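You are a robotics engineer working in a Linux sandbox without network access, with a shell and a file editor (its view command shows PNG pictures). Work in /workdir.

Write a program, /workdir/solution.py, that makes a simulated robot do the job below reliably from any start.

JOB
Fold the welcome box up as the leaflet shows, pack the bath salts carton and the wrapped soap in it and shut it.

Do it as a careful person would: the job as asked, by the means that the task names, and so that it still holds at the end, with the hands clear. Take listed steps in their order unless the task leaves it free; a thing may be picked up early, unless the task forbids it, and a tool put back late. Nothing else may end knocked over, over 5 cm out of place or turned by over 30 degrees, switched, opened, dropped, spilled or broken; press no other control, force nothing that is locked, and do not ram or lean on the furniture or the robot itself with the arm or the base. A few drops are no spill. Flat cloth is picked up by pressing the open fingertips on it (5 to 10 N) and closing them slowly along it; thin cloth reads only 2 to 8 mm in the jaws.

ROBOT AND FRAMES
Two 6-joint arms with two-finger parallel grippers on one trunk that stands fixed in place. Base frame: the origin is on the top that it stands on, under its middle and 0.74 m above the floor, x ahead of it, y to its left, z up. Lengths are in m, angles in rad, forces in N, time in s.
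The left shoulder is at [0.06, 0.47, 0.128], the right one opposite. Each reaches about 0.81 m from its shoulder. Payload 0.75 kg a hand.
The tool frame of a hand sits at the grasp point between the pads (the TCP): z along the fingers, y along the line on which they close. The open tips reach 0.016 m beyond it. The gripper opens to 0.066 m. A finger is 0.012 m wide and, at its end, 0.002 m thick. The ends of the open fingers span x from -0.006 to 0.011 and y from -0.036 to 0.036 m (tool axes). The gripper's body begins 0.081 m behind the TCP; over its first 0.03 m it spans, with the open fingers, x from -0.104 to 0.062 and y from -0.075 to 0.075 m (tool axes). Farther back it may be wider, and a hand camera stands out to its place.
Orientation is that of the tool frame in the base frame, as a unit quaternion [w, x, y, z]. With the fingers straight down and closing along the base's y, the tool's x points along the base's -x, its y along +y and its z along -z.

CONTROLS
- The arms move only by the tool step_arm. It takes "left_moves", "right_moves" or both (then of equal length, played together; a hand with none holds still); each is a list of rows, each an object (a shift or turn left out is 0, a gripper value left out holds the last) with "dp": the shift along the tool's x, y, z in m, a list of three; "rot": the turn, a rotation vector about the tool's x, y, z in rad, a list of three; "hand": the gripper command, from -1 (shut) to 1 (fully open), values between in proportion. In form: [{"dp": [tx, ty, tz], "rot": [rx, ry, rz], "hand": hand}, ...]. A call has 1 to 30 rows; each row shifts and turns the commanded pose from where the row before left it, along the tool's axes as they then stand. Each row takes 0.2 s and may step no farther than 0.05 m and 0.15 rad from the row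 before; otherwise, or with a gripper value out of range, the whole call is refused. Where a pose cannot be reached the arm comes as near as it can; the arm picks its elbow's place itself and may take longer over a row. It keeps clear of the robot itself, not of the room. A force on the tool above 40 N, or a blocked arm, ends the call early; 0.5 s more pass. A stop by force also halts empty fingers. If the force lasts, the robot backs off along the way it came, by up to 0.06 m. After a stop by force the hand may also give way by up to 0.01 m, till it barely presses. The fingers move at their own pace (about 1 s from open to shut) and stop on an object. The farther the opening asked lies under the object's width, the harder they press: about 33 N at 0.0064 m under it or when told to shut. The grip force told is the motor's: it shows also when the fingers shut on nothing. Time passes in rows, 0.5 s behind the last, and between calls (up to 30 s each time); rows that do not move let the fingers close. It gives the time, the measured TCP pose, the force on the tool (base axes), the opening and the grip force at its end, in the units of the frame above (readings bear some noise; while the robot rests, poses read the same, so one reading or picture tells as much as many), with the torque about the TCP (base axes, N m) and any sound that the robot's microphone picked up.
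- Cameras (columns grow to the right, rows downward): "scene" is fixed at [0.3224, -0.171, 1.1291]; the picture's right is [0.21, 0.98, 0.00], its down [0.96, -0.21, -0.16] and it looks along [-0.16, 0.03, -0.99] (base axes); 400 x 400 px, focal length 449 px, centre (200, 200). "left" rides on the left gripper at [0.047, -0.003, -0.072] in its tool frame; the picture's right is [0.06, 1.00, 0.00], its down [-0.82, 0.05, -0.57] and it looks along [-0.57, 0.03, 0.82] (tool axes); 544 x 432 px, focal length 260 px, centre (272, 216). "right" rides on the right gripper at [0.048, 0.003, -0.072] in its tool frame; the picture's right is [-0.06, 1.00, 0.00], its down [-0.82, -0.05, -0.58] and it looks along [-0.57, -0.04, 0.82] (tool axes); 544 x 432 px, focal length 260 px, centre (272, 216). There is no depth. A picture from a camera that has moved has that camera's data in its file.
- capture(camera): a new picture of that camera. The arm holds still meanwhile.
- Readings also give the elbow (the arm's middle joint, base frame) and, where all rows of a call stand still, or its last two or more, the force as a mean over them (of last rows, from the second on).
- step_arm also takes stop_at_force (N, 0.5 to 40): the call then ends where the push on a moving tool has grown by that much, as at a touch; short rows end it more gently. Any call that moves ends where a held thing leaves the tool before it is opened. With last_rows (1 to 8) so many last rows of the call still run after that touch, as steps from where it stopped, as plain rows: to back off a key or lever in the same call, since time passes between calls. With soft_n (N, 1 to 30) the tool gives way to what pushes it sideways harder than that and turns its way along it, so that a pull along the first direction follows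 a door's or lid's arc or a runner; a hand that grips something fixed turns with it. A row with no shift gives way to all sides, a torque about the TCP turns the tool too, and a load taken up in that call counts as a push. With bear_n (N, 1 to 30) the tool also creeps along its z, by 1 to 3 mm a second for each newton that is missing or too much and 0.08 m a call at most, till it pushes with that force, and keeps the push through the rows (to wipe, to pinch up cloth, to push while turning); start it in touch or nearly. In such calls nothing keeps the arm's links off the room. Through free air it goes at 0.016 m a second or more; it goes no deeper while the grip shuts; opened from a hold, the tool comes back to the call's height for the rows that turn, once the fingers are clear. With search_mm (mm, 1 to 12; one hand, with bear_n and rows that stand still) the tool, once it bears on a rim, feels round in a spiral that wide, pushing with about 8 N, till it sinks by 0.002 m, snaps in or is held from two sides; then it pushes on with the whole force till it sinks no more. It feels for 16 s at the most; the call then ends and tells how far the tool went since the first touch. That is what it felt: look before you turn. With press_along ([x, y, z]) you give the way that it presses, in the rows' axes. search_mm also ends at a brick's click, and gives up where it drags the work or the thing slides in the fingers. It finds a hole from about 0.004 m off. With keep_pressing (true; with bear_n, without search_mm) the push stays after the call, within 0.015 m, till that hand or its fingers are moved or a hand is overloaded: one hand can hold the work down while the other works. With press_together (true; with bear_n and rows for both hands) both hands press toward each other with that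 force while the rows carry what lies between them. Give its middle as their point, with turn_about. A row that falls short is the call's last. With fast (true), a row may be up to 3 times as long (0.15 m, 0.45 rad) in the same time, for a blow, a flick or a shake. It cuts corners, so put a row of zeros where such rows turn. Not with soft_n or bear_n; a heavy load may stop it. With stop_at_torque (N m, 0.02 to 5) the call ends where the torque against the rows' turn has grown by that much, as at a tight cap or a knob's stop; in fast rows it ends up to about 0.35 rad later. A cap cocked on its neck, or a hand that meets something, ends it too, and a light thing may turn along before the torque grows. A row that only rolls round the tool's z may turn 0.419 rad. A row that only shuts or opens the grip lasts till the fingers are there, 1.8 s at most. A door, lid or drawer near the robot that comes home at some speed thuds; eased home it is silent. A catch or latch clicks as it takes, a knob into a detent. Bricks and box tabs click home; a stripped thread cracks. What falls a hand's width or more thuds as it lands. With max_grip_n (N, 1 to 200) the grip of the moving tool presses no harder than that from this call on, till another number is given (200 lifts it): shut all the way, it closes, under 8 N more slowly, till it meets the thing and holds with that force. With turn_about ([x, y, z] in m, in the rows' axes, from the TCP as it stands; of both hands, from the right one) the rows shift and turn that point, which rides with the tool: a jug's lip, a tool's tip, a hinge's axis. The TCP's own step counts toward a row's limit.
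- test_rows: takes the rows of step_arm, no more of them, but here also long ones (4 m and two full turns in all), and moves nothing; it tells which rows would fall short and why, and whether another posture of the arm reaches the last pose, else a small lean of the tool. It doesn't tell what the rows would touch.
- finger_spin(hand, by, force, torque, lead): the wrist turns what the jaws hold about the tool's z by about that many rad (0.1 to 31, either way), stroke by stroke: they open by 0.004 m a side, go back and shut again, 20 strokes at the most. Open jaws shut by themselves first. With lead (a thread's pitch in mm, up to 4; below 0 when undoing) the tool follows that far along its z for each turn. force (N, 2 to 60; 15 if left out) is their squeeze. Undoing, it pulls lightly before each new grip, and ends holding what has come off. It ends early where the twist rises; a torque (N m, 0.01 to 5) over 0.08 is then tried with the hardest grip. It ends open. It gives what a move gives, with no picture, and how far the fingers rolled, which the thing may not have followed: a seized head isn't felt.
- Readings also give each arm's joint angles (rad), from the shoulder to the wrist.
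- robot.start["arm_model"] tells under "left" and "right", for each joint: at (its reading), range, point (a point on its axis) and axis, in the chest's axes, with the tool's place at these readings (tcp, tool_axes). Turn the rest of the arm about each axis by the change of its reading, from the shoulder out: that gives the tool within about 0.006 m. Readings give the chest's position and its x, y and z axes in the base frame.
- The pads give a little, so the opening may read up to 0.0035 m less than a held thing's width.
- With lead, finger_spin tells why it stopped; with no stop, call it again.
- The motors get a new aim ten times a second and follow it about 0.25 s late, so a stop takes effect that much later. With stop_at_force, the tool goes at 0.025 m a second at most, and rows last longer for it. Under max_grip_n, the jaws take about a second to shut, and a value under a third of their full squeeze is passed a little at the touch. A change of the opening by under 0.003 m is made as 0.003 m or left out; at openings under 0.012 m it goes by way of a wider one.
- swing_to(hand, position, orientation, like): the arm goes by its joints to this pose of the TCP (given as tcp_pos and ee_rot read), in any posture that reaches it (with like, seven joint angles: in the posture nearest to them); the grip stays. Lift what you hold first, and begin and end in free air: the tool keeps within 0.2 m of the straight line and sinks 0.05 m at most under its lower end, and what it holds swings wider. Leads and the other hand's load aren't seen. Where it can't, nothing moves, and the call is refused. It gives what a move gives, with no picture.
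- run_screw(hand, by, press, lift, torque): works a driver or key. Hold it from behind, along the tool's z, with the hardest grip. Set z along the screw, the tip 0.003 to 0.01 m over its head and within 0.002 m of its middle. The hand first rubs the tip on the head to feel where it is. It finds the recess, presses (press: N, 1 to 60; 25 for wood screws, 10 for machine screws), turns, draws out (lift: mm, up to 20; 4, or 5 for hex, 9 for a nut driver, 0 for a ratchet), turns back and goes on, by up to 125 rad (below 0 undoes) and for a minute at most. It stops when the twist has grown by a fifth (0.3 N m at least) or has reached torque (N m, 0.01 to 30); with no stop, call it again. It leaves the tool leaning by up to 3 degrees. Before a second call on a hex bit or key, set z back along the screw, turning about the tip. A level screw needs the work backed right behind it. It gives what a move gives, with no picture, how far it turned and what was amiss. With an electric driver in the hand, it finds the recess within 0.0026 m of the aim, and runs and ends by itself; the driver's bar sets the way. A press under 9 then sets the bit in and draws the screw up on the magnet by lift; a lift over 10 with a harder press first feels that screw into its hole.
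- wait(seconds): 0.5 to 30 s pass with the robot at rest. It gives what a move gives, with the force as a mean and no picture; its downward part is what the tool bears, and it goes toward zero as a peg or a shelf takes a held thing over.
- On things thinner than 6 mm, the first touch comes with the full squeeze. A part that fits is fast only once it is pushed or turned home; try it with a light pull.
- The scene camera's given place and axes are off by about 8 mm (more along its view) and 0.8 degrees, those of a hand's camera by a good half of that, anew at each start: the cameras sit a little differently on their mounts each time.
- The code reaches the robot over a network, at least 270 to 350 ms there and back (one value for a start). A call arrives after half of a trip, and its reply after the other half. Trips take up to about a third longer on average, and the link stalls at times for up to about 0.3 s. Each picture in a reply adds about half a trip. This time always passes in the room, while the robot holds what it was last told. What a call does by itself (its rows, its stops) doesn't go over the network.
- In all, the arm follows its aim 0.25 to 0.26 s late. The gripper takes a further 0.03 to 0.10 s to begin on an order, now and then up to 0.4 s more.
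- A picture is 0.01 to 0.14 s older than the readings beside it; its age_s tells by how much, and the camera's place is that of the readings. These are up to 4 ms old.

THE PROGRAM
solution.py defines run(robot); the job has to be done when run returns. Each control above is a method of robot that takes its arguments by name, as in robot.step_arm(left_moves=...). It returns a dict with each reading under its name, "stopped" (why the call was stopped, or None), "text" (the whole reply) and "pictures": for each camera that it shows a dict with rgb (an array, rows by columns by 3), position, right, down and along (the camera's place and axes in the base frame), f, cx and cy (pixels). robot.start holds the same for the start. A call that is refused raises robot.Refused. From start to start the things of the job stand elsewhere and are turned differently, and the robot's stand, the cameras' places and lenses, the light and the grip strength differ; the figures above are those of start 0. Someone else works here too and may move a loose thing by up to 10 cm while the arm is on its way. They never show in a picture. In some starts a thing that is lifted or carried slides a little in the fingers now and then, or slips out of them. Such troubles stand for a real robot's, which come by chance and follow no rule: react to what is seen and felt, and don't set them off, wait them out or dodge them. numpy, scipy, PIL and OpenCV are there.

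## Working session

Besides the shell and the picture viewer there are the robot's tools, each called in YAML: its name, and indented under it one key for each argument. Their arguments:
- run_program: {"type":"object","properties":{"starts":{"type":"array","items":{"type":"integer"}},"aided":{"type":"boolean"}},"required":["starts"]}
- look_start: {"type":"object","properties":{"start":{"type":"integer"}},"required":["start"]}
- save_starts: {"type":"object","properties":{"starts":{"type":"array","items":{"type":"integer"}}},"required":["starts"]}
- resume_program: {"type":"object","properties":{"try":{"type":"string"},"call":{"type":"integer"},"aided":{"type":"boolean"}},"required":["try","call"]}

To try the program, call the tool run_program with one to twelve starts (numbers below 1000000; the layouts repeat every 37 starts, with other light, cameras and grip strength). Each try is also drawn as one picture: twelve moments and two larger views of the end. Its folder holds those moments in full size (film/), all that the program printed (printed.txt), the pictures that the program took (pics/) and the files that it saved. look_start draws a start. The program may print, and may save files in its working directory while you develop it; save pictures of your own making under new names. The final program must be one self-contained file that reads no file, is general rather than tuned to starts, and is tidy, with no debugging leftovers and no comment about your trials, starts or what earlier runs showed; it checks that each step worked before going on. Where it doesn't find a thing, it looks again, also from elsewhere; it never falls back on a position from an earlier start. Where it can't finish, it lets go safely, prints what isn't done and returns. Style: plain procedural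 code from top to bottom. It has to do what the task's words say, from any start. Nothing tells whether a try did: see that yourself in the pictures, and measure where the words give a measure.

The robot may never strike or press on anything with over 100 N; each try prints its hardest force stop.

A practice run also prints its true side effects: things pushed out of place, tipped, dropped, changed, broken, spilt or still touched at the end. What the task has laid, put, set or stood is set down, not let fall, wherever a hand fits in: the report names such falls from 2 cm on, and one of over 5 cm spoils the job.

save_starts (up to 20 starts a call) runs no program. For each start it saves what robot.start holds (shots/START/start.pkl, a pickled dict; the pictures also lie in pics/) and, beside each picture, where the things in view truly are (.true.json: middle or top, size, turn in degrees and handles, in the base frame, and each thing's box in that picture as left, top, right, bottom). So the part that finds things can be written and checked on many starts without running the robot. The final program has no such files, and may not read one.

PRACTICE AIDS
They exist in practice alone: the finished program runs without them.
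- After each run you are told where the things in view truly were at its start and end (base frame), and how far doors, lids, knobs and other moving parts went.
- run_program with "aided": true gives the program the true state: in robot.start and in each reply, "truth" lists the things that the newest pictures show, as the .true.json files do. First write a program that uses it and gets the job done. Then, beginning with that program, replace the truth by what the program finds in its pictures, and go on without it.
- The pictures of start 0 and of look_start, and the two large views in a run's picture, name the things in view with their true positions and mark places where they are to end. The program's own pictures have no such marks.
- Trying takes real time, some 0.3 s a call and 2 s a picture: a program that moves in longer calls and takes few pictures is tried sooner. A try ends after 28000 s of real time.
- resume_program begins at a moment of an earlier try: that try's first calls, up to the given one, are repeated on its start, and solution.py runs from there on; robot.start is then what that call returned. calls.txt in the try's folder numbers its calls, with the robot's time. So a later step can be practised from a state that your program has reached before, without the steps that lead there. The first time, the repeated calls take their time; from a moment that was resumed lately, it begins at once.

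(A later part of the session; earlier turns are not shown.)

View /workdir/v/a.png

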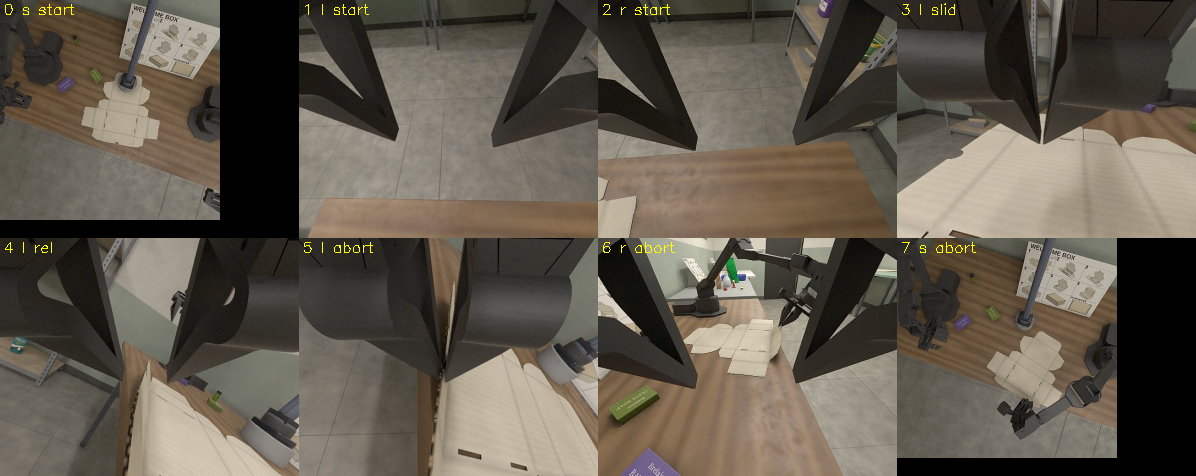

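```bash
cd /workdir && ls . exp src runs | head -120
```

```text
.:
cal1.pkl
cal1.py
cal2.pkl
cal2.py
cal3.py
cal4.py
cal5.py
cal6.py
dump.py
exp
kinfit.py
lg.sh
mk.sh
mk0.sh
mos.py
off.py
pics
reach1.py
rect0.py
rect1.py
runs
shots
show.py
solution.py
src
start0
t1.py
tab.py
tab2.py
v

exp:
dev.py
dev0.py
dev1.py
dev2.py
dev3.py
e1.py
e10.py
e11.py
e12.py
e13.py
e14.py
e15.py
e16.py
e2.py
e3.py
e4.py
e5.py
e6.py
e7.py
e8.py
e9.py
f1.py
f2.py
f3.py
f4.py
flatfit.py
steps0.py

runs:
002_start1
004_start12
005_start12
006_start12
007_start12
008_start12
008_start17
009_start0
010_start12
011_start12
012_start12
013_start12
014_start12
015_start12
016_start12
017_start12
018_start12
019_start12
020_start12
021_start12
022_start12
023_start12
024_start12
025_start12
026_start12
027_start12
028_start12
029_start12
030_start12
031_start12

src:
kin.py
model.py
motion.py
```

```bash
cd /workdir && cat src/kin.py src/model.py
```

```text
import numpy as np
import cv2
from scipy.spatial.distance import cdist
from scipy.spatial.transform import Rotation

HANDS = ("left", "right")
EX, EY, EZ = np.eye(3)
SHOULDER = {"left": np.array([0.06, 0.47, 0.128]), "right": np.array([0.06, -0.47, 0.128])}
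JOINT_SIGNS = {"left": np.array([-1, 1, 1, -1, 1, -1]), "right": np.ones(6)}
UPPER_ARM, FOREARM, WRIST_TO_TCP = np.array([0.05955, 0, 0.3]), 0.3, 0.1998
JOINT_RANGE = np.array([[-3.05, 3.05], [-1.81, 1.22], [0.035, 3.1], [-3.05, 3.05], [-1.83, 2.19], [-3.05, 3.05]])
FULL_GAP = 0.066
TIP = np.array([0.0025, 0, 0.016])


def rot(v):
    return cv2.Rodrigues(np.asarray(v, float))[0]


def rotvec(R):
    return Rotation.from_matrix(R).as_rotvec()


def unit(v):
    v = np.asarray(v, float)
    return v / np.linalg.norm(v)


def frame(R=np.eye(3), p=(0, 0, 0)):
    T = np.eye(4)
    T[:3, :3], T[:3, 3] = R, p
    return T


def inv(T):
    return frame(T[:3, :3].T, -T[:3, :3].T @ T[:3, 3])


def apply(T, points):
    return np.asarray(points, float) @ T[:3, :3].T + T[:3, 3]


def turn_about(point, axis, angle):
    R = rot(np.asarray(axis, float) * angle)
    return frame(R, point - R @ point)


def read_pose(reply, hand):
    w, x, y, z = reply[hand + "_ee_rot"]
    return frame(Rotation.from_quat([x, y, z, w]).as_matrix(), reply[hand + "_tcp_pos"])


def read_joints(reply, hand):
    return np.delete(reply[hand + "_joint angles"], 2) * JOINT_SIGNS[hand]


def rz(a):
    c, s = np.cos(a), np.sin(a)
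    return np.array([[c, -s, 0], [s, c, 0], [0, 0, 1.0]])


def ry(a):
    c, s = np.cos(a), np.sin(a)
    return np.array([[c, 0, s], [0, 1.0, 0], [-s, 0, c]])


def forward(hand, q):
    R = rz(q[0]) @ ry(q[1])
    p = SHOULDER[hand] + R @ UPPER_ARM
    R = R @ ry(q[2])
    p = p + R[:, 2] * FOREARM
    R = R @ rz(q[3]) @ ry(q[4]) @ rz(q[5])
    return frame(R, p + R[:, 2] * WRIST_TO_TCP)


def wrap(a):
    return (a + np.pi) % (2 * np.pi) - np.pi


def inverse(hand, T, near=None):
    """Joint angles for a tool pose, in the wrist posture closest to `near`."""
    w = T[:3, 3] - T[:3, 2] * WRIST_TO_TCP - SHOULDER[hand]
    upper, bend = np.linalg.norm(UPPER_ARM), np.arctan2(UPPER_ARM[0], UPPER_ARM[2])
    waist = np.arctan2(w[1], w[0])
    elbow = np.arccos(np.clip((w @ w - upper ** 2 - FOREARM ** 2) / (2 * upper * FOREARM), -1, 1))
    shoulder = np.arctan2(np.hypot(w[0], w[1]), w[2]) - np.arctan2(FOREARM * np.sin(elbow), upper + FOREARM * np.cos(elbow))
    M = (rz(waist) @ ry(shoulder + elbow)).T @ T[:3, :3]
    roll, pitch = np.arctan2(M[1, 2], M[0, 2]), np.arccos(np.clip(M[2, 2], -1, 1))
    if near is not None and abs(wrap(roll - near[3])) > np.pi / 2:
        roll, pitch = wrap(roll + np.pi), -pitch
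    N = (rz(roll) @ ry(pitch)).T @ M
    return np.array([waist, shoulder - bend, elbow + bend, roll, pitch, np.arctan2(N[1, 0], N[0, 0])])


def arm_statics(hand, q):
    """The joints' axes and places, and the torque of the arm's own weight about each."""
    waist = rz(q[0])
    upper = waist @ ry(q[1])
    fore = upper @ ry(q[2])
    rolled = fore @ rz(q[3])
    tool_z = (rolled @ ry(q[4]))[:, 2]
    elbow = upper @ UPPER_ARM
    wrist = elbow + fore[:, 2] * FOREARM
    axes = np.array([EZ, waist[:, 1], waist[:, 1], fore[:, 2], rolled[:, 1], tool_z])
    places = np.array([0 * elbow, 0 * elbow, elbow, wrist, wrist, wrist])
    links = ((2, 0.8, 0.75 * elbow), (3, 1.1, elbow + 0.15 * fore[:, 2]), (5, 1.0, wrist + 0.09 * tool_z))
    torque = np.zeros(6)
    for joints, mass, centre in links:
        torque[:joints] += -9.81 * mass * np.cross(axes[:joints], centre - places[:joints])[:, 2]
    return axes, places + SHOULDER[hand], torque


# ---------------------------------------------------------------- the box
# Box frame: origin under the middle of the floor, x along its length, y toward the lid, z up.

CARD = 0.0016


def make_panels():
    """Each panel: name, parent, a point and the axis of its crease, its outline on the flat blank."""
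    def mirrored(half):
        return half + [(-x, y) for x, y in half[::-1]]
    notch = [(10.5 * np.sin(a), -112.8 + 10.5 * np.cos(a)) for a in np.radians([12, 38, 64, 90])]
    corner = [(52 + 22 * np.cos(a), 252 + 22 * np.sin(a)) for a in np.radians([0, 22, 45, 68, 90])]
    ear = [(83.3, 58.2), (131.5, 58.2), (135.4, 62.2), (135.4, 95.7), (110.3, 109.9), (83.3, 111.5)]
    wing = [(77.5, 115.4), (85, 116.8), (95, 121.4), (105, 130.3), (115, 143.5), (126.7, 162), (126.7, 201.3),
            (77.5, 218.2)]
    table = [("floor", None, (0, 0), EX, mirrored([(85.7, -56), (85.7, 56)])),
             ("front", "floor", (0, -56), -EX, mirrored(notch + [(83.3, -112.8), (83.3, -56)])),
             ("back", "floor", (0, 56), EX, mirrored([(83.3, 56), (83.3, 112.8)])),
             ("lid", "back", (0, 112.8), EX, mirrored([(77.5, 112.8), (77.5, 222.6)])),
             ("tuck", "lid", (0, 222.6), EX, mirrored([(74, 222.6)] + corner))]
    for s, side in ((1, "+"), (-1, "-")):
        for name, parent, x, outline in (
                ("front ear", "front", 83.3, [(x, -y) for x, y in ear[::-1]]),
                ("back ear", "back", 83.3, ear),
                ("wing", "lid", 77.5, wing),
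                ("outer", "floor", 85.7, [(85.7, -56.8), (142.8, -56.8), (142.8, 56.8), (85.7, 56.8)]),
                ("rim", "outer" + side, 142.8, [(142.8, -54), (147.6, -54), (147.6, 54), (142.8, 54)]),
                ("inner", "rim" + side, 147.6, [(147.6, -53.5), (203.3, -51), (203.3, 51), (147.6, 53.5)])):
            table.append((name + side, parent, (s * x, 0), -s * EY, [(s * x, y) for x, y in outline[::s]]))
    return {name: {"parent": parent, "pivot": np.array([x / 1000, y / 1000, CARD / 2]), "axis": axis,
                   "outline": np.array(outline) / 1000} for name, parent, (x, y), axis, outline in table}


def inside(outline, points):
    a, b = outline, np.roll(outline, -1, 0)
    x, y = points[:, :1], points[:, 1:2]
    crossed = (a[:, 1] > y) != (b[:, 1] > y)
    at = a[:, 0] + (y - a[:, 1]) * (b[:, 0] - a[:, 0]) / (b[:, 1] - a[:, 1] + 1e-12)
    return (crossed & (x < at)).sum(1) % 2 == 1


def make_edges():
    """Points along the panels' outlines and the floor's slots: panel, place, direction, cut or creased."""
    loops = [(k, panel["outline"]) for k, panel in enumerate(PANELS.values())]
    slot = np.array([(-1.8, -12), (-1.8, 12), (1.8, 12), (1.8, -12)])
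    slots = [(0, (slot + (x, y)) / 1000) for x in (-81.3, 81.3) for y in (-29.7, 29.7)]
    rows = []
    for k, outline in loops + slots:
        for a, b in zip(outline, np.roll(outline, -1, 0)):
            count = max(1, round(np.linalg.norm(b - a) / 0.004))
            rows += [(k, *(a + (b - a) * (i + 0.5) / count), CARD / 2, *unit(b - a), 0) for i in range(count)]
    rows = np.array(rows)
    panel, place, along = rows[:, 0].astype(int), rows[:, 1:4], rows[:, 4:]
    beyond = place + 0.0004 * np.cross(along, EZ)
    creased = np.any([inside(outline, beyond) & (panel != k) for k, outline in loops], 0)
    return {"panel": panel, "place": place, "along": along, "creased": creased}


def make_surface(name):
    grid = np.mgrid[-0.21:0.21:0.014, -0.119:0.28:0.014].reshape(2, -1).T
    grid = grid[inside(PANELS[name]["outline"], grid)]
    return np.r_[np.c_[grid, np.full(len(grid), CARD / 2)], EDGES["place"][EDGES["panel"] == NAMES.index(name)][::2]]


PANELS = make_panels()
NAMES = list(PANELS)
EDGES = make_edges()
SURFACE = {name: make_surface(name) for name in NAMES}


def panel_frames(angles):
    """Where each panel is carried from its place on the flat blank, for fold angles in degrees."""
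    frames = {"floor": np.eye(4)}
    for name in NAMES[1:]:
        panel = PANELS[name]
        frames[name] = frames[panel["parent"]] @ turn_about(panel["pivot"], panel["axis"], np.radians(angles.get(name, 0)))
    return frames
```

```bash
cd /workdir && cat src/motion.py
```

```text
# ---------------------------------------------------------------- what is known

class Trouble(Exception):
    """A step did not go as planned."""


link = {}
arms = {hand: {"offset": np.zeros(6), "mount": np.eye(4), "lead": np.zeros(6), "push": np.zeros(3),
               "gap": FULL_GAP} for hand in HANDS}
world = {"box": None, "angles": dict.fromkeys(NAMES[1:], 0.0), "table": (-1.0, 1.0),
         "clutter": np.zeros((0, 4)), "items": {}}


def other(hand):
    return HANDS[hand == "left"]


def sin(degrees):
    return np.sin(np.radians(degrees))


def cos(degrees):
    return np.cos(np.radians(degrees))


def shifted(T, x=0.0, y=0.0, z=0.0):
    return frame(p=(x, y, z)) @ T


def drawn_back(T, distance):
    return T @ frame(p=(0, 0, -distance))


def tool_pose(place, z, x, point=TIP):
    """The tool pose with these axes that has `point` of the tool at `place`."""
    z = unit(z)
    x = unit(np.asarray(x, float) - z * (z @ x))
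    R = np.c_[x, np.cross(z, x), z]
    return frame(R, np.asarray(place, float) - R @ point)


# ---------------------------------------------------------------- moving the arms

STIFFNESS = np.array([55, 210, 190, 50, 70, 9.0])
SAG = np.radians([0, 0.12, 0.1, 0.3, 0.2, 0])
FRICTION = np.radians([0.12, 0.13, 0.13, 0.2, 0.2, 0.16])


def motor_joints(hand):
    return inverse(hand, read_pose(link["reply"], hand), read_joints(link["reply"], hand))


def true_pose(hand):
    return forward(hand, motor_joints(hand) + arms[hand]["offset"])


def aim(hand):
    return forward(hand, arms[hand]["aim"])


def felt_force(hand):
    return np.array(link["reply"][hand + "_contact_force"])


def felt_gap(hand):
    return link["reply"][hand + "_finger_gap"]


def command_for(hand, q):
    """The joint angles to ask for, so that the soft joints come to rest at q."""
    arm = arms[hand]
    arm["lead"] = np.clip(arm["lead"] + (q - arm["aim"]) / 0.002, -1, 1)
    arm["aim"] = q
    axes, places, weight = arm_statics(hand, q)
    torque = np.cross(axes, apply(forward(hand, q), TIP) - places) @ arm["push"]
    return q - arm["offset"] - SAG * weight + (FRICTION + 0.0013 * abs(weight)) * arm["lead"] + torque / STIFFNESS


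def swing(hand, q):
    """Go straight through joint space, in stretches short enough for the robot to accept."""
    arm = arms[hand]
    arm["push"] = np.zeros(3)
    start = arm["aim"]
    count = int(abs(q - start).max() / 1.3) + 1
    for k in range(1, count + 1):
        asked = command_for(hand, start + (q - start) * k / count)
        arm["sent"] = forward(hand, asked)
        x, y, z, w = Rotation.from_matrix(arm["sent"][:3, :3]).as_quat()
        try:
            link["reply"] = link["robot"].swing_to(
                hand=hand, position=arm["sent"][:3, 3].tolist(), orientation=[w, x, y, z],
                like=np.insert(asked * JOINT_SIGNS[hand], 2, 0).tolist())
            reason = link["reply"]["stopped"]
        except link["robot"].Refused as refusal:
            reason = str(refusal)
        if reason:
            take_up_pose(hand)
            raise Trouble(reason)


def take_up_pose(hand):
    """Go on from where the arm really is."""
    arm = arms[hand]
    arm["sent"] = read_pose(link["reply"], hand)
    arm["aim"] = motor_joints(hand) + arm["offset"]
    arm["push"] = np.zeros(3)


def line(A, B, step):
    turn = rotvec(A[:3, :3].T @ B[:3, :3])
    count = int(max(np.linalg.norm(B[:3, 3] - A[:3, 3]) / step, np.linalg.norm(turn) / 0.1)) + 1
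    return [frame(A[:3, :3] @ rot(turn * k / count), A[:3, 3] + (B[:3, 3] - A[:3, 3]) * k / count)
            for k in range(1, count + 1)]


def row_to(hand, T):
    arm = arms[hand]
    D = inv(arm["sent"]) @ forward(hand, command_for(hand, inverse(hand, T, arm["aim"])))
    shift, turn = D[:3, 3].round(4), rotvec(D[:3, :3]).round(3)
    arm["sent"] = arm["sent"] @ frame(rot(turn), shift)
    return {"dp": shift.tolist(), "rot": turn.tolist()}


def grip_value(gap):
    return float(np.clip(2 * gap / FULL_GAP - 1, -1, 1))


def move(hand, poses, step=0.015, gap=None, push=None):
    """Lead the tool through poses, while the opening and the tip's push change evenly to new values."""
    arm = arms[hand]
    path = [aim(hand)]
    for T in poses:
        path += line(path[-1], T, step)
    pushes = np.linspace(arm["push"], arm["push"] if push is None else push, len(path))
    gaps = np.linspace(arm["gap"], arm["gap"] if gap is None else gap, len(path))
    for first in range(1, len(path), 30):
        rows = []
        for T, arm["push"], arm["gap"] in zip(path[first:first + 30], pushes[first:], gaps[first:]):
            rows.append(row_to(hand, T))
            if gap is not None:
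                rows[-1]["hand"] = grip_value(arm["gap"])
        try:
            reply = link["reply"] = link["robot"].step_arm(**{hand + "_moves": rows})
            short = [words for words in ("out of reach", "would meet") if words in reply["text"]]
            reason = reply["stopped"] or " ".join(short)
        except link["robot"].Refused as refusal:
            reason = str(refusal)
        if reason:
            take_up_pose(hand)
            raise Trouble(reason)


def set_gap(hand, gap):
    if gap != arms[hand]["gap"]:
        arms[hand]["gap"] = gap
        link["reply"] = link["robot"].step_arm(**{hand + "_moves": [{"hand": grip_value(gap)}]})


def press_on(hand, T, force):
    """Feel down to a surface near the pose T and bear on it."""
    move(hand, [shifted(T, z=0.009)])
    move(hand, [shifted(T, z=0.004)], 0.002)
    free = felt_force(hand)[2]
    for _ in range(12):
        move(hand, [shifted(aim(hand), z=-0.001)])
        if felt_force(hand)[2] - free > 2.5:
            break
    for _ in range(4):
        missing = force - (felt_force(hand)[2] - free)
        if missing < 1.5:
            break
        move(hand, [aim(hand)], push=arms[hand]["push"] - 0.7 * missing * EZ)


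def lift_off(hand, height=0.06):
    move(hand, [shifted(aim(hand), z=0.004)], 0.002, push=np.zeros(3))
    move(hand, [shifted(aim(hand), z=height)], 0.025)


# ---------------------------------------------------------------- keeping clear

BODY = np.array([[(-112, -22, -136), (-60, 22, -95)], [(-62, -15, -135), (-20, 15, -105)],
                 [(20, -12, -92), (62, 12, -64)], [(-22, -75, -111), (22, 75, -81)],
                 [(-30, -35, -225), (30, 35, -111)]]) / 1000
FINGER = np.array([[(-7, 0, 4), (11, 4, 16)], [(-10, 0, -10), (13, 8, 4)], [(-15, 0, -28), (17, 13, -10)],
                   [(-21, 0, -50), (22, 20, -28)], [(-25, 0, -81), (25, 25, -50)]]) / 1000
CORNERS = np.array([(i, j, k) for i in (0, 1) for j in (0, 1) for k in (0, 1)])
POST = np.array([(0, 0, z, 0.055 if z < 0.06 else 0.035) for z in np.arange(0, 0.7, 0.025)])


def hand_blocks(gap):
    finger = FINGER + [0, gap / 2, 0]
    return np.concatenate([BODY, finger, finger * [1, -1, 1]])


def block_corners(blocks):
    return (blocks[:, :1] + CORNERS * (blocks[:, 1:] - blocks[:, :1])).reshape(-1, 3)


def balls(points, radius=0.0):
    return np.c_[points, np.full(len(points), radius)]


def link_balls(hand, q):
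    places = arm_statics(hand, q)[1]
    return balls(np.r_[np.linspace(places[0], places[2], 7), np.linspace(places[2], places[3], 10)], 0.04)


def arm_balls(hand, q, gap):
    base = balls(SHOULDER[hand] * [1, 1, 0] + np.array([(-0.02, 0, 0.02), (-0.1, 0, 0.02)]), 0.1)
    return np.r_[base, link_balls(hand, q), balls(apply(forward(hand, q), block_corners(hand_blocks(gap))), 0.005)]


def box_points(box, angles):
    frames = panel_frames(angles)
    return np.concatenate([apply(box @ frames[name], SURFACE[name]) for name in NAMES])


def surroundings(hand):
    partner = arms[other(hand)]
    items = [balls(apply(pose, block_corners(np.array([[-ITEMS[name] / 2, ITEMS[name] / 2]]))))
             for name, pose in world["items"].items()]
    return np.concatenate([POST, world["clutter"], arm_balls(other(hand), partner["aim"], partner["gap"])] + items)


def block_distance(T, blocks, things):
    local = apply(inv(T), things[:, :3])
    close = np.linalg.norm(local - [0, 0, -0.1], axis=1) - things[:, 3] < 0.19
    beyond = abs(local[close, None] - blocks.mean(1)) - abs(blocks[:, 1] - blocks[:, 0]) / 2
    distance = np.linalg.norm(np.maximum(beyond, 0), axis=2) + np.minimum(beyond.max(2), 0)
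    return (distance - things[close, 3:]).min(initial=0.06)


def ball_distance(a, b):
    return (cdist(a[:, :3], b[:, :3]) - a[:, 3:] - b[:, 3]).min(initial=1.0)


def clearance(hand, q, gap, things, card, handling=False):
    """The least room round the arm; while it handles the card, its fingers may touch card and table."""
    T = forward(hand, q)
    blocks = hand_blocks(gap)
    kept_off = BODY if handling else blocks
    links = link_balls(hand, q)
    low = np.r_[balls(apply(T, block_corners(kept_off))), links]
    over_table = np.max([low[:, 2], world["table"][0] - low[:, 0], low[:, 0] - world["table"][1]], 0) - low[:, 3]
    own = arm_balls(hand, q, gap)[:9]
    return min(over_table.min(), block_distance(T, blocks, np.r_[things, own]), block_distance(T, kept_off, balls(card)),
               ball_distance(links, np.r_[things, balls(card[::4])]))


def joint_paths(hand, poses):
    """The joints' way along poses in either wrist posture, each with its room to the limits."""
    first = inverse(hand, poses[0])
    for start in (first, inverse(hand, poses[0], first + np.pi * np.eye(6)[3])):
        Q = [start]
        for T in poses[1:]:
            Q.append(inverse(hand, T, Q[-1]))
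        Q = np.unwrap(Q, axis=0)
        wrists = [np.linalg.norm((drawn_back(T, WRIST_TO_TCP)[:3, 3] - SHOULDER[hand])[:2]) for T in poses]
        yield Q, min((Q - JOINT_RANGE[:, 0]).min(), (JOINT_RANGE[:, 1] - Q).min(), Q[:, 2].min() - 0.45,
                     abs(Q[:, 4]).min() - 0.2, 4 * (min(wrists) - 0.14))


def best_way(hand, options, cards, gap):
    """Of (cost, poses, label) options, the one that the arm follows most freely: score, first joints, label."""
    things = surroundings(hand)
    ranked = [(min(room / 0.2, 1), cost + 0.02 * abs(Q[0] - arms[hand]["aim"]).max(), Q, label)
              for cost, poses, label in options for Q, room in joint_paths(hand, poses) if room > 0]
    best = (-np.inf, None, None)
    for ease, cost, Q, label in sorted(ranked, key=lambda way: way[1] - way[0]):
        for k, q in enumerate(Q):
            if ease - cost <= best[0] or ease < 0:
                break
            ease = min(ease, clearance(hand, q, gap, things, cards[min(k, len(cards) - 1)], True) / 0.015)
        if ease - cost > best[0] and ease >= 0:
            best = (ease - cost, Q[0], label)
    return best


def travel(hand, q, gap=None):
    """Bring the arm to joint angles q by the lowest way that keeps clear of everything."""
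    gap = arms[hand]["gap"] if gap is None else gap
    set_gap(hand, gap)
    start, things = arms[hand]["aim"], surroundings(hand)
    card = box_points(world["box"], world["angles"]) if world["box"] is not None else np.zeros((0, 3))
    rooms = {}

    def room(a, b):
        key = (a.tobytes(), b.tobytes())
        if key not in rooms:
            count = int((abs(b - a) * [20, 20, 20, 8, 8, 5]).max()) + 2
            rooms[key] = min(clearance(hand, p, gap, things, card) for p in np.linspace(a, b, count))
        return rooms[key]

    def raised(p, by):
        return p - by * np.array([0, 0.7, 0.3, 0, 0, 0])

    enough = min(0.035, room(start, start) - 0.003, room(q, q) - 0.003)
    ways = [[start, q]] + [[start, raised(start, by), raised(q, by), q] for by in (0.2, 0.4, 0.6, 0.85)]
    ways += [[start, raised(start, by), raised(REST[hand], by), raised(q, by), q] for by in (0, 0.3, 0.6)]
    best = (-np.inf, None)
    for way in ways:
        best = max(best, (min(room(a, b) for a, b in zip(way, way[1:])), way), key=lambda pair: pair[0])
        if best[0] >= enough:
            break
    if best[0] < min(0.0, enough):
        raise Trouble("no free way for the %s arm" % hand)
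    for p in best[1][1:]:
        if abs(p - arms[hand]["aim"]).max() > 1e-6:
            swing(hand, p)


REST = {hand: inverse(hand, tool_pose([0.25, side * 0.31, 0.19], [0, -side * sin(20), -cos(20)], side * EY))
        for hand, side in (("left", 1), ("right", -1))}


def rest(hand):
    travel(hand, REST[hand])
```

```bash
cd /workdir && cat exp/dev.py exp/steps0.py exp/f4.py off.py mk.sh lg.sh show.py
```

```text
# ================= dev harness
import pickle,time,traceback
np.set_printoptions(precision=3,suppress=True,linewidth=200,legacy='1.25')
LOG=[];D={'n':0,'truth':{},'pics':0}
def log(*a):
    with open('log.txt','a') as f: print(D['n'],*a,file=f)
TN={'front':'front wall','back':'back wall','lid':'lid','tuck':'tuck flap'}
for s_,n_ in (('+','right'),('-','left')):
    TN.update({'front ear'+s_:n_+' front ear','back ear'+s_:n_+' back ear','wing'+s_:n_+' lid wing','outer'+s_:n_+' outer wall','rim'+s_:n_+' wall top','inner'+s_:n_+' inner wall'})
def note(r):
    for t in r.get('truth',[]) or []: D['truth'][t['name'].replace('welcome box ','')]=dict(t,n=D['n'])
class Proxy:
    def __init__(s,robot): s.r=robot;s.Refused=robot.Refused;s.start=robot.start;note(robot.start)
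    def __getattr__(s,name):
        def call(**kw):
            try: r=getattr(s.r,name)(**kw)
            except s.Refused as e: D['n']+=1;log('REFUSED',name,str(e)[:200]);raise
            D['n']+=1
            if name=='capture':
                note(r);cam=kw['camera'];pic=r['pictures'][cam];D['pics']+=1
                LOG.append({'kind':'pic','tag':D.get('tag',''),'n':D['n'],'cam':cam,'pic':dict(pic,rgb=cv2.imencode('.jpg',pic['rgb'],[1,97])[1].ravel()),'truth':r.get('truth'),'r':{k:v for k,v in link['reply'].items() if k not in('pictures','truth')},'world':pickle.loads(pickle.dumps({k:world[k] for k in ('box','angles','items')})),'arms':pickle.loads(pickle.dumps({h:{k:v for k,v in arms[h].items() if k!='views'} for h in HANDS}))})
            else:
                extra=[l for l in r['text'].split('\n') if not l.startswith(('left_','right_','chest','time','left joints','right joints','stops so far'))]
                if extra: log('  !',[e[:160] for e in extra])
                for h in HANDS:
                    if (h+'_moves' in kw or kw.get('hand')==h) and np.linalg.norm(np.array(r[h+'_contact_force'])+arms[h]['push'])>13: log('  FORCE',h,r[h+'_contact_force'])
                LOG.append({'kind':'move','n':D['n'],'name':name,'r':{k:v for k,v in r.items() if k not in('pictures','truth','text')},'aim':{h:arms[h].get('aim') for h in HANDS}})
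            return r
        return call
def true_box():
    b=D['truth']['welcome box'];return frame(rz(np.radians(b['yaw'])),[b['centre'][0],b['centre'][1],0])
def true_angles(since=0): return {k:D['truth'][v]['now'] for k,v in TN.items() if v in D['truth'] and D['truth'][v]['n']>=since}
def see(tag,cams=HANDS,take=True):
    D['tag']=tag;n=D['n']+1
    for c in cams: link['robot'].capture(camera=c)
    b=D['truth']['welcome box']
    log(' see',D['pics']-1,tag,' '.join('%s=%.0f'%(k.replace('front ','f').replace('back ','b'),v) for k,v in true_angles(n).items() if abs(v)>1),b['centre'],b['yaw'],b['tilt'])
    if take: world['box']=true_box();world['angles'].update(true_angles(n))
def rep(h,tag=''):
    Bi=inv(world['box']);T=true_pose(h)
    log(tag,h[0],'tip',(apply(Bi@T,TIP)*1000).round(1),'err',(Bi[:3,:3]@(apply(T,TIP)-apply(aim(h),TIP))*1000).round(1),'%.1fdeg'%np.degrees(np.linalg.norm(rotvec(T[:3,:3]@aim(h)[:3,:3].T))),'F',(Bi[:3,:3]@felt_force(h)).round(0),'gap',round(felt_gap(h)*1000,1),link['reply'][h+'_grasp_force'])
CAL12={'left':np.radians([-1.76,0.29,0.21,4.13,-0.9,1.13]),'right':np.radians([-0.33,-0.05,0.13,0.56,0.01,0.89])}
def run(robot):
    open('log.txt','w').close();robot=Proxy(robot);link['robot']=robot
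    link['reply']=robot.start if 'left_tcp_pos' in robot.start else robot.wait(seconds=0.5)
    for h in HANDS: arms[h]['offset']=CAL12[h];take_up_pose(h);arms[h]['gap']=felt_gap(h)
    world['table']=(-0.4,0.37)
    try:
        for h in HANDS: swing(h,arms[h]['aim'])
        see('start',['scene','left','right']);main()
    except Exception: log(traceback.format_exc()[-500:]);see('abort',['left','right','scene'])
    finally: pickle.dump(LOG,open('log.pkl','wb'))
def grasp(x,y,heading,flip):
    z=np.array([cos(heading),sin(heading),0])
    return tool_pose([x,y,CARD/2],z,flip*np.cross(EZ,z))
def held(panel,G,state): return state[0]@panel_frames(state[1])[panel]@G
def folded(**a): return dict(world['angles'],**a)
def sweep(a,b,step=6): return np.linspace(a,b,int(abs(b-a)/step)+2)
def side_of(h): return int(np.sign(apply(inv(world['box']),SHOULDER[h])[0]))
def plan_pinch(h,panel,grasps,states,gap,back=0.05):
    fr=[s[0]@panel_frames(s[1])[panel] for s in states];opts=[]
    for cost,x,y,hd in grasps:
        for f in (1,-1):
            G=grasp(x,y,hd,f);opts.append((cost,[drawn_back(fr[0]@G,back)]+[F@G for F in fr]+[drawn_back(fr[-1]@G,back)],(G,x,y,hd,f)))
    sc,q,lab=best_way(h,opts,[box_points(*t) for t in states[:1]+states],gap)
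    if q is None: raise Trouble('no grasp '+panel)
    log('plan',h,panel,round(sc,2),lab[1:],q);return q,lab[0]
def pinch(h,panel,grasps,states,gap,back=0.05):
    q,G=plan_pinch(h,panel,grasps,states,gap,back);travel(h,q,gap);move(h,[held(panel,G,states[0])]);set_gap(h,0);rep(h,'pinch');return G
def lead(h,panel,G,states):
    move(h,[held(panel,G,s) for s in states]);world['box'],world['angles']=states[-1][0],dict(states[-1][1])
def let_go(h,gap=0.03,back=0.05): set_gap(h,gap);move(h,[drawn_back(aim(h),back)])
HEEL=np.array([0.0085,0,0.016])
def slide(h,spot,d):
    p=apply(world['box'],[*spot,CARD]);u=unit((SHOULDER[h]-p)*[1,1,0]);T=tool_pose(p,-EZ*cos(35)-u*sin(35),u,HEEL)
    travel(h,inverse(h,shifted(T,z=0.05)),0.002);press_on(h,T,13);move(h,[shifted(aim(h),*d)],0.012);rep(h,'slid');lift_off(h)
def hold(h,spot,ln=30,F=8):
    p=apply(world['box'],[*spot,CARD]);u=unit((SHOULDER[h]-p)*[1,1,0]);T=tool_pose(p,-EZ*cos(ln)-u*sin(ln),u,HEEL)
    travel(h,inverse(h,shifted(T,z=0.07)),0.002);press_on(h,T,F)
def set_after(bend): return bend-min(0.45*bend+4,62)
def pitched(B,pitch,height=0): return shifted(B@turn_about(PANELS['front']['pivot'],EX,np.radians(pitch)),z=height)

def tipped(B,f): return B@turn_about(PANELS['back']['pivot'],EX,-np.radians(f))
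def leaning(place,s,lean,azimuth,roll=0,point=TIP):
    out=np.array([s*cos(azimuth),sin(azimuth),0]);z=-out*sin(lean)-EZ*cos(lean)
    return tool_pose(place,z,rot(z*np.radians(s*roll))@(out*cos(lean)-EZ*sin(lean)),point)
def hold_down(h,spots,azimuths,states,extra=np.zeros((0,3)),F=8):
    s=side_of(h);B=world['box'];card=np.concatenate([box_points(*t) for t in states]+[extra])
    opts=[(0.05*k,[shifted(T,z=0.05),T],(T,spot,az,ln)) for k,spot in enumerate(spots) for az in azimuths for ln in (25,38) for T in [B@leaning([s*spot[0],spot[1],CARD],s,ln,az,0,HEEL)]]
    sc,q,lab=best_way(h,opts,[box_points(*states[0]),card],0.002)
    if q is None: raise Trouble('no hold')
    log('hold',h,round(sc,2),lab[1:]);travel(h,q,0.002);press_on(h,lab[0],F)
def push_path(panel,spot,s,angles,start,end,turned=None):
    out=[]
    for a,o in zip(angles,np.linspace(start,end,len(angles))):
        F=panel_frames(folded(**{turned or panel:a}))[panel];T=leaning(apply(F,[*spot,0]),s,*o);n=-F[:3,2]
        out.append(world['box']@shifted(T,*n*(abs(n@T[:3,:2])@[0.0085,0.003])))
    return out
def push_fold(h,panel,spot,a0,a1,ways,turned=None,lead=12):
    s=side_of(h);name=turned or panel;A=[*sweep(a0-lead,a1,8),*sweep(a1-8,set_after(a1)-15,8)];opts=[]
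    for k,(o0,o1) in enumerate(ways):
        n=len(sweep(a0-lead,a1,8));P=push_path(panel,spot,s,A[:n],o0,o1,turned);P+=[T for T,a in zip(P[-2::-1],A[n-2::-1]) if a>set_after(a1)-22]
        P=[drawn_back(P[0],0.05)]+P+[drawn_back(P[-1],0.06)];opts.append((0.03*k,P,(P,o0,o1)))
    now=[a0]+[max(a,a0) for a in A[:n]]+[max(a,set_after(a1)) for a in A[n-2::-1]]
    sc,q,lab=best_way(h,opts,[box_points(world['box'],folded(**{name:a})) for a in now],0.002)
    if q is None: raise Trouble('no push '+panel)
    log('push',h,panel,round(sc,2),lab[1:]);travel(h,q,0.002);P=lab[0];move(h,P[1:n+1],0.025);see('max',HANDS,False);move(h,P[n+1:],0.025);world['angles'][name]=set_after(a1);see('set')
def main():
    for h in HANDS: rest(h)
    h='left';s=1;g=other(h)
    for k in range(3):
        p=apply(world['box'],[s*0.045,-0.1128,0])
        if p[0]>0.405: break
        slide(h,[0.04,0.04],[0.37+0.06-p[0],0.14-p[1],0]);see('slid',[h])
    B=world['box'];St=[(B,folded(front=t)) for t in sweep(20,115)]
    G=pinch(h,'front',[(abs(al)*0.003,s*0.045,-0.093,90+s*al) for al in range(-20,70,10)],St,0.066)
    F=frame(rz(np.radians(75)),[0.3,0.1,0])
    lead(h,'front',G,St+[(B,folded(front=t)) for t in sweep(110,60)]+[(F,folded(front=60))]);let_go(h,0.03,0.04);see('rel',[h])
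    B=world['box'];c0=world['angles']['front'];St=[(tipped(B,f),folded(back=f,front=np.interp(f,[0,105],[c0,120])-f)) for f in sweep(0,105)]
    G=pinch(h,'front',[(abs(al)*0.003,s*0.045,-0.093,90+s*al) for al in range(-20,55,10)],St,0.03,0.035)
    hold_down(g,[(0.04,0.098),(0.065,0.098)],(20,45,70,90),St[::3],np.concatenate([apply(held('front',G,t),block_corners(BODY)) for t in St[::3]]))
    lead(h,'front',G,St);rep(h);see('tipped',['scene',h],False);lead(h,'front',G,St[:7:-1]);lift_off(g);rest(g)
    lead(h,'front',G,[(b,dict(a,back=45)) for b,a in St[7::-1]]);see('down',HANDS,False)
    Z=frame(rz(np.radians(90)),[0.3,0,0]);lead(h,'front',G,[(Z,folded())]);let_go(h);rest(h);see('station')
    hold_down(g,[(0.165,-0.02)],(0,-25),[(world['box'],folded(back=a)) for a in (45,90,120,143)])
    push_fold(h,'front',(s*0.035,-0.102),world['angles']['front'],146,[((45,-70),(30,-30)),((45,-50),(30,-10))],lead=20)
    push_fold(h,'tuck',(s*0.045,0.235),world['angles']['back'],143,[((85,a),(75,a)) for a in (10,0,20)],'back',8)
    push_fold(h,'front ear+',(s*0.123,-0.078),0,150,[((30,a),(33,b)) for a in (-30,0) for b in (0,-15)],lead=25)
    push_fold(h,'back ear+',(s*0.123,0.076),0,152,[((45,a),(45,b)) for a in (15,0,-15) for b in (-20,-40,-55)],lead=25)
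    rest(h);lift_off(g);rest(g);see('half')
    h,g,s=g,h,-s
    hold_down(g,[(0.125,0.0)],(0,-25),[(world['box'],folded())])
    push_fold(h,'front ear-',(s*0.123,-0.078),0,150,[((30,a),(33,b)) for a in (-30,0) for b in (0,-15)],lead=25)
    push_fold(h,'back ear-',(s*0.123,0.076),0,152,[((45,a),(45,b)) for a in (15,0,-15) for b in (-20,-40,-55)],lead=25)
    rest(h);lift_off(g);rest(g);see('ears')
for f in ['src/kin.py','src/model.py','src/motion.py','exp/dev.py','exp/steps0.py']: exec(open(f).read())
log=print
for h in HANDS: arms[h]['aim']=REST[h]
def why(h,poses,states=None,gap=0.03):
    out=[]
    for Q,room in joint_paths(h,poses):
        lim=np.minimum((Q-JOINT_RANGE[:,0]).min(0),(JOINT_RANGE[:,1]-Q).min(0));t='j%d %.2f el%.2f s%.2f'%(lim.argmin(),lim.min(),Q[:,2].min()-0.45,abs(Q[:,4]).min()-0.2)
        out.append(t)
    c=[]
    for k,(q,T) in enumerate(zip(Q,poses)):
        card=balls(box_points(*(states[min(k,len(states)-1)] if states else (world['box'],world['angles']))))
        c.append([apply(T,block_corners(BODY))[:,2].min(),block_distance(T,hand_blocks(gap),POST),block_distance(T,hand_blocks(gap),surroundings(h)[len(POST):])]+[block_distance(T,BODY[i:i+1],card) for i in range(5)]+[ball_distance(link_balls(h,q),card)])
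    return ' | '.join(out)+'  '+' '.join('%s%d@%d'%(n,v*1000,k) for n,v,k in zip(['tab','post','oth','d405:','brk','cam','rail','mot','arm'],np.min(c,0),np.argmin(c,0)) if v<0.015)
def leaflet(x0,y0,y1,sg=1):
    return balls(np.array([(x0+sg*0.36*z,y,z) for z in np.arange(0,0.27,0.026) for y in np.arange(y0,y1+.01,0.03)]),0.005)
def pose(x,y,yaw): return frame(rz(np.radians(yaw)),[x,y,0])
#!/bin/bash
cat src/kin.py src/model.py src/motion.py exp/dev.py "$@" > solution.py
#!/bin/bash
d=$(ls -d runs/* | tail -1); echo $d; cut -c1-230 $d/log.txt | head -${1:-70}; tail -5 $d/printed.txt
import sys,pickle,glob,numpy as np,cv2
# show.py RUN cols scale idx...
d=sorted(glob.glob('runs/*'))[-1] if sys.argv[1]=='l' else glob.glob('runs/%03d_*'%int(sys.argv[1]))[0]
L=[l for l in pickle.load(open(d+'/log.pkl','rb')) if l['kind']=='pic']
cols=int(sys.argv[2]);sc=float(sys.argv[3]);idx=[]
for a in sys.argv[4:]:
    if ':' in a: idx+=list(range(len(L)))[slice(*[int(x) if x else None for x in a.split(':')])]
    else: idx.append(int(a))
idx=[i for i in idx if i<len(L)] or range(len(L));ims=[]
for i in idx:
    l=L[i];im=l['pic']['rgb']
    if im.ndim==1: im=cv2.imdecode(im,1)
    if l['cam']!='scene': im=im[::-1,::-1]
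    c=np.zeros((432,544,3),np.uint8);c[:im.shape[0],:im.shape[1]]=(255*(im/255.)**0.75).astype(np.uint8)
    c=cv2.resize(c,None,fx=sc,fy=sc,interpolation=cv2.INTER_AREA if sc<1 else cv2.INTER_CUBIC)
    cv2.putText(c,f"{i} {l['cam'][0]} {l['tag']}",(3,14),0,0.5,(255,255,0),1);ims.append(c)
while len(ims)%cols: ims.append(ims[0]*0)
cv2.imwrite('v/a.png',np.vstack([np.hstack(ims[r:r+cols]) for r in range(0,len(ims),cols)])[...,::-1])
```

```bash
cd /workdir && ./lg.sh 40; ls runs/031_start12 runs/031_start12/film; cat runs/031_start12/printed.txt | tail -30
```

```text
runs/031_start12
5  see 2 start  [0.215, 0.034, 0.001] 98.0 0
20 slid l tip [ 59.1 -57.5   4.8] err [-6.1 18.   0.7] 2.4deg F [ 2.  7. 16.] gap 1.6 0.2
23  see 3 slid  [0.304, 0.063, 0.001] 97.0 0
23 plan left front 0.48 (0.045, -0.093, 140, -1) [-0.275  0.857  1.474  1.917 -1.609 -2.072]
29 pinch l tip [ 44.5 -89.   10.5] err [-0.5  1.7 -3. ] 1.4deg F [ 0. -0.  4.] gap 1.6 30.3
34  see 4 rel front=56 [0.3, 0.099, 0.001] 76.0 0
34 plan left front 0.88 (0.045, -0.093, 100, -1) [-0.626  0.964  0.653 -0.414  1.994  1.055]
39 pinch l tip [ 46.2 -77.4  32.9] err [ 1.2 -0.6  1.5] 0.4deg F [-3. -7.  0.] gap 1.4 29.9
39 ~~^^
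  File "solution.py", line 632, in main
    hold_down(g,[(0.04,0.098),(0.065,0.098)],(20,45,70,90),St[::3],np.concatenate([apply(held('front',G,t),block_corners(BODY)) for t in St[::3]]))
    ~~~~~~~~~^^^^^^^^^^^^^^^^^^^^^^^^^^^^^^^^^^^^^^^^^^^^^^^^^^^^^^^^^^^^^^^^^^^^^^^^^^^^^^^^^^^^^^^^^^^^^^^^^^^^^^^^^^^^^^^^^^^^^^^^^^^^^^^^^^^^^^
  File "solution.py", line 602, in hold_down
    if q is None: raise Trouble('no hold')
                  ^^^^^^^^^^^^^^^^^^^^^^^^
<run_path>.Trouble: no hold

42  see 7 abort front=56 [0.3, 0.099, 0.001] 76.0 0
runs/031_start12:
calls.txt
film
film.png
log.pkl
log.txt
pics
printed.txt
solution.py

runs/031_start12/film:
00_0s.png
01_2s.png
02_9s.png
03_21s.png
04_27s.png
05_32s.png
06_38s.png
07_49s.png
08_55s.png
09_67s.png
10_69s.png
11_69s.png
```

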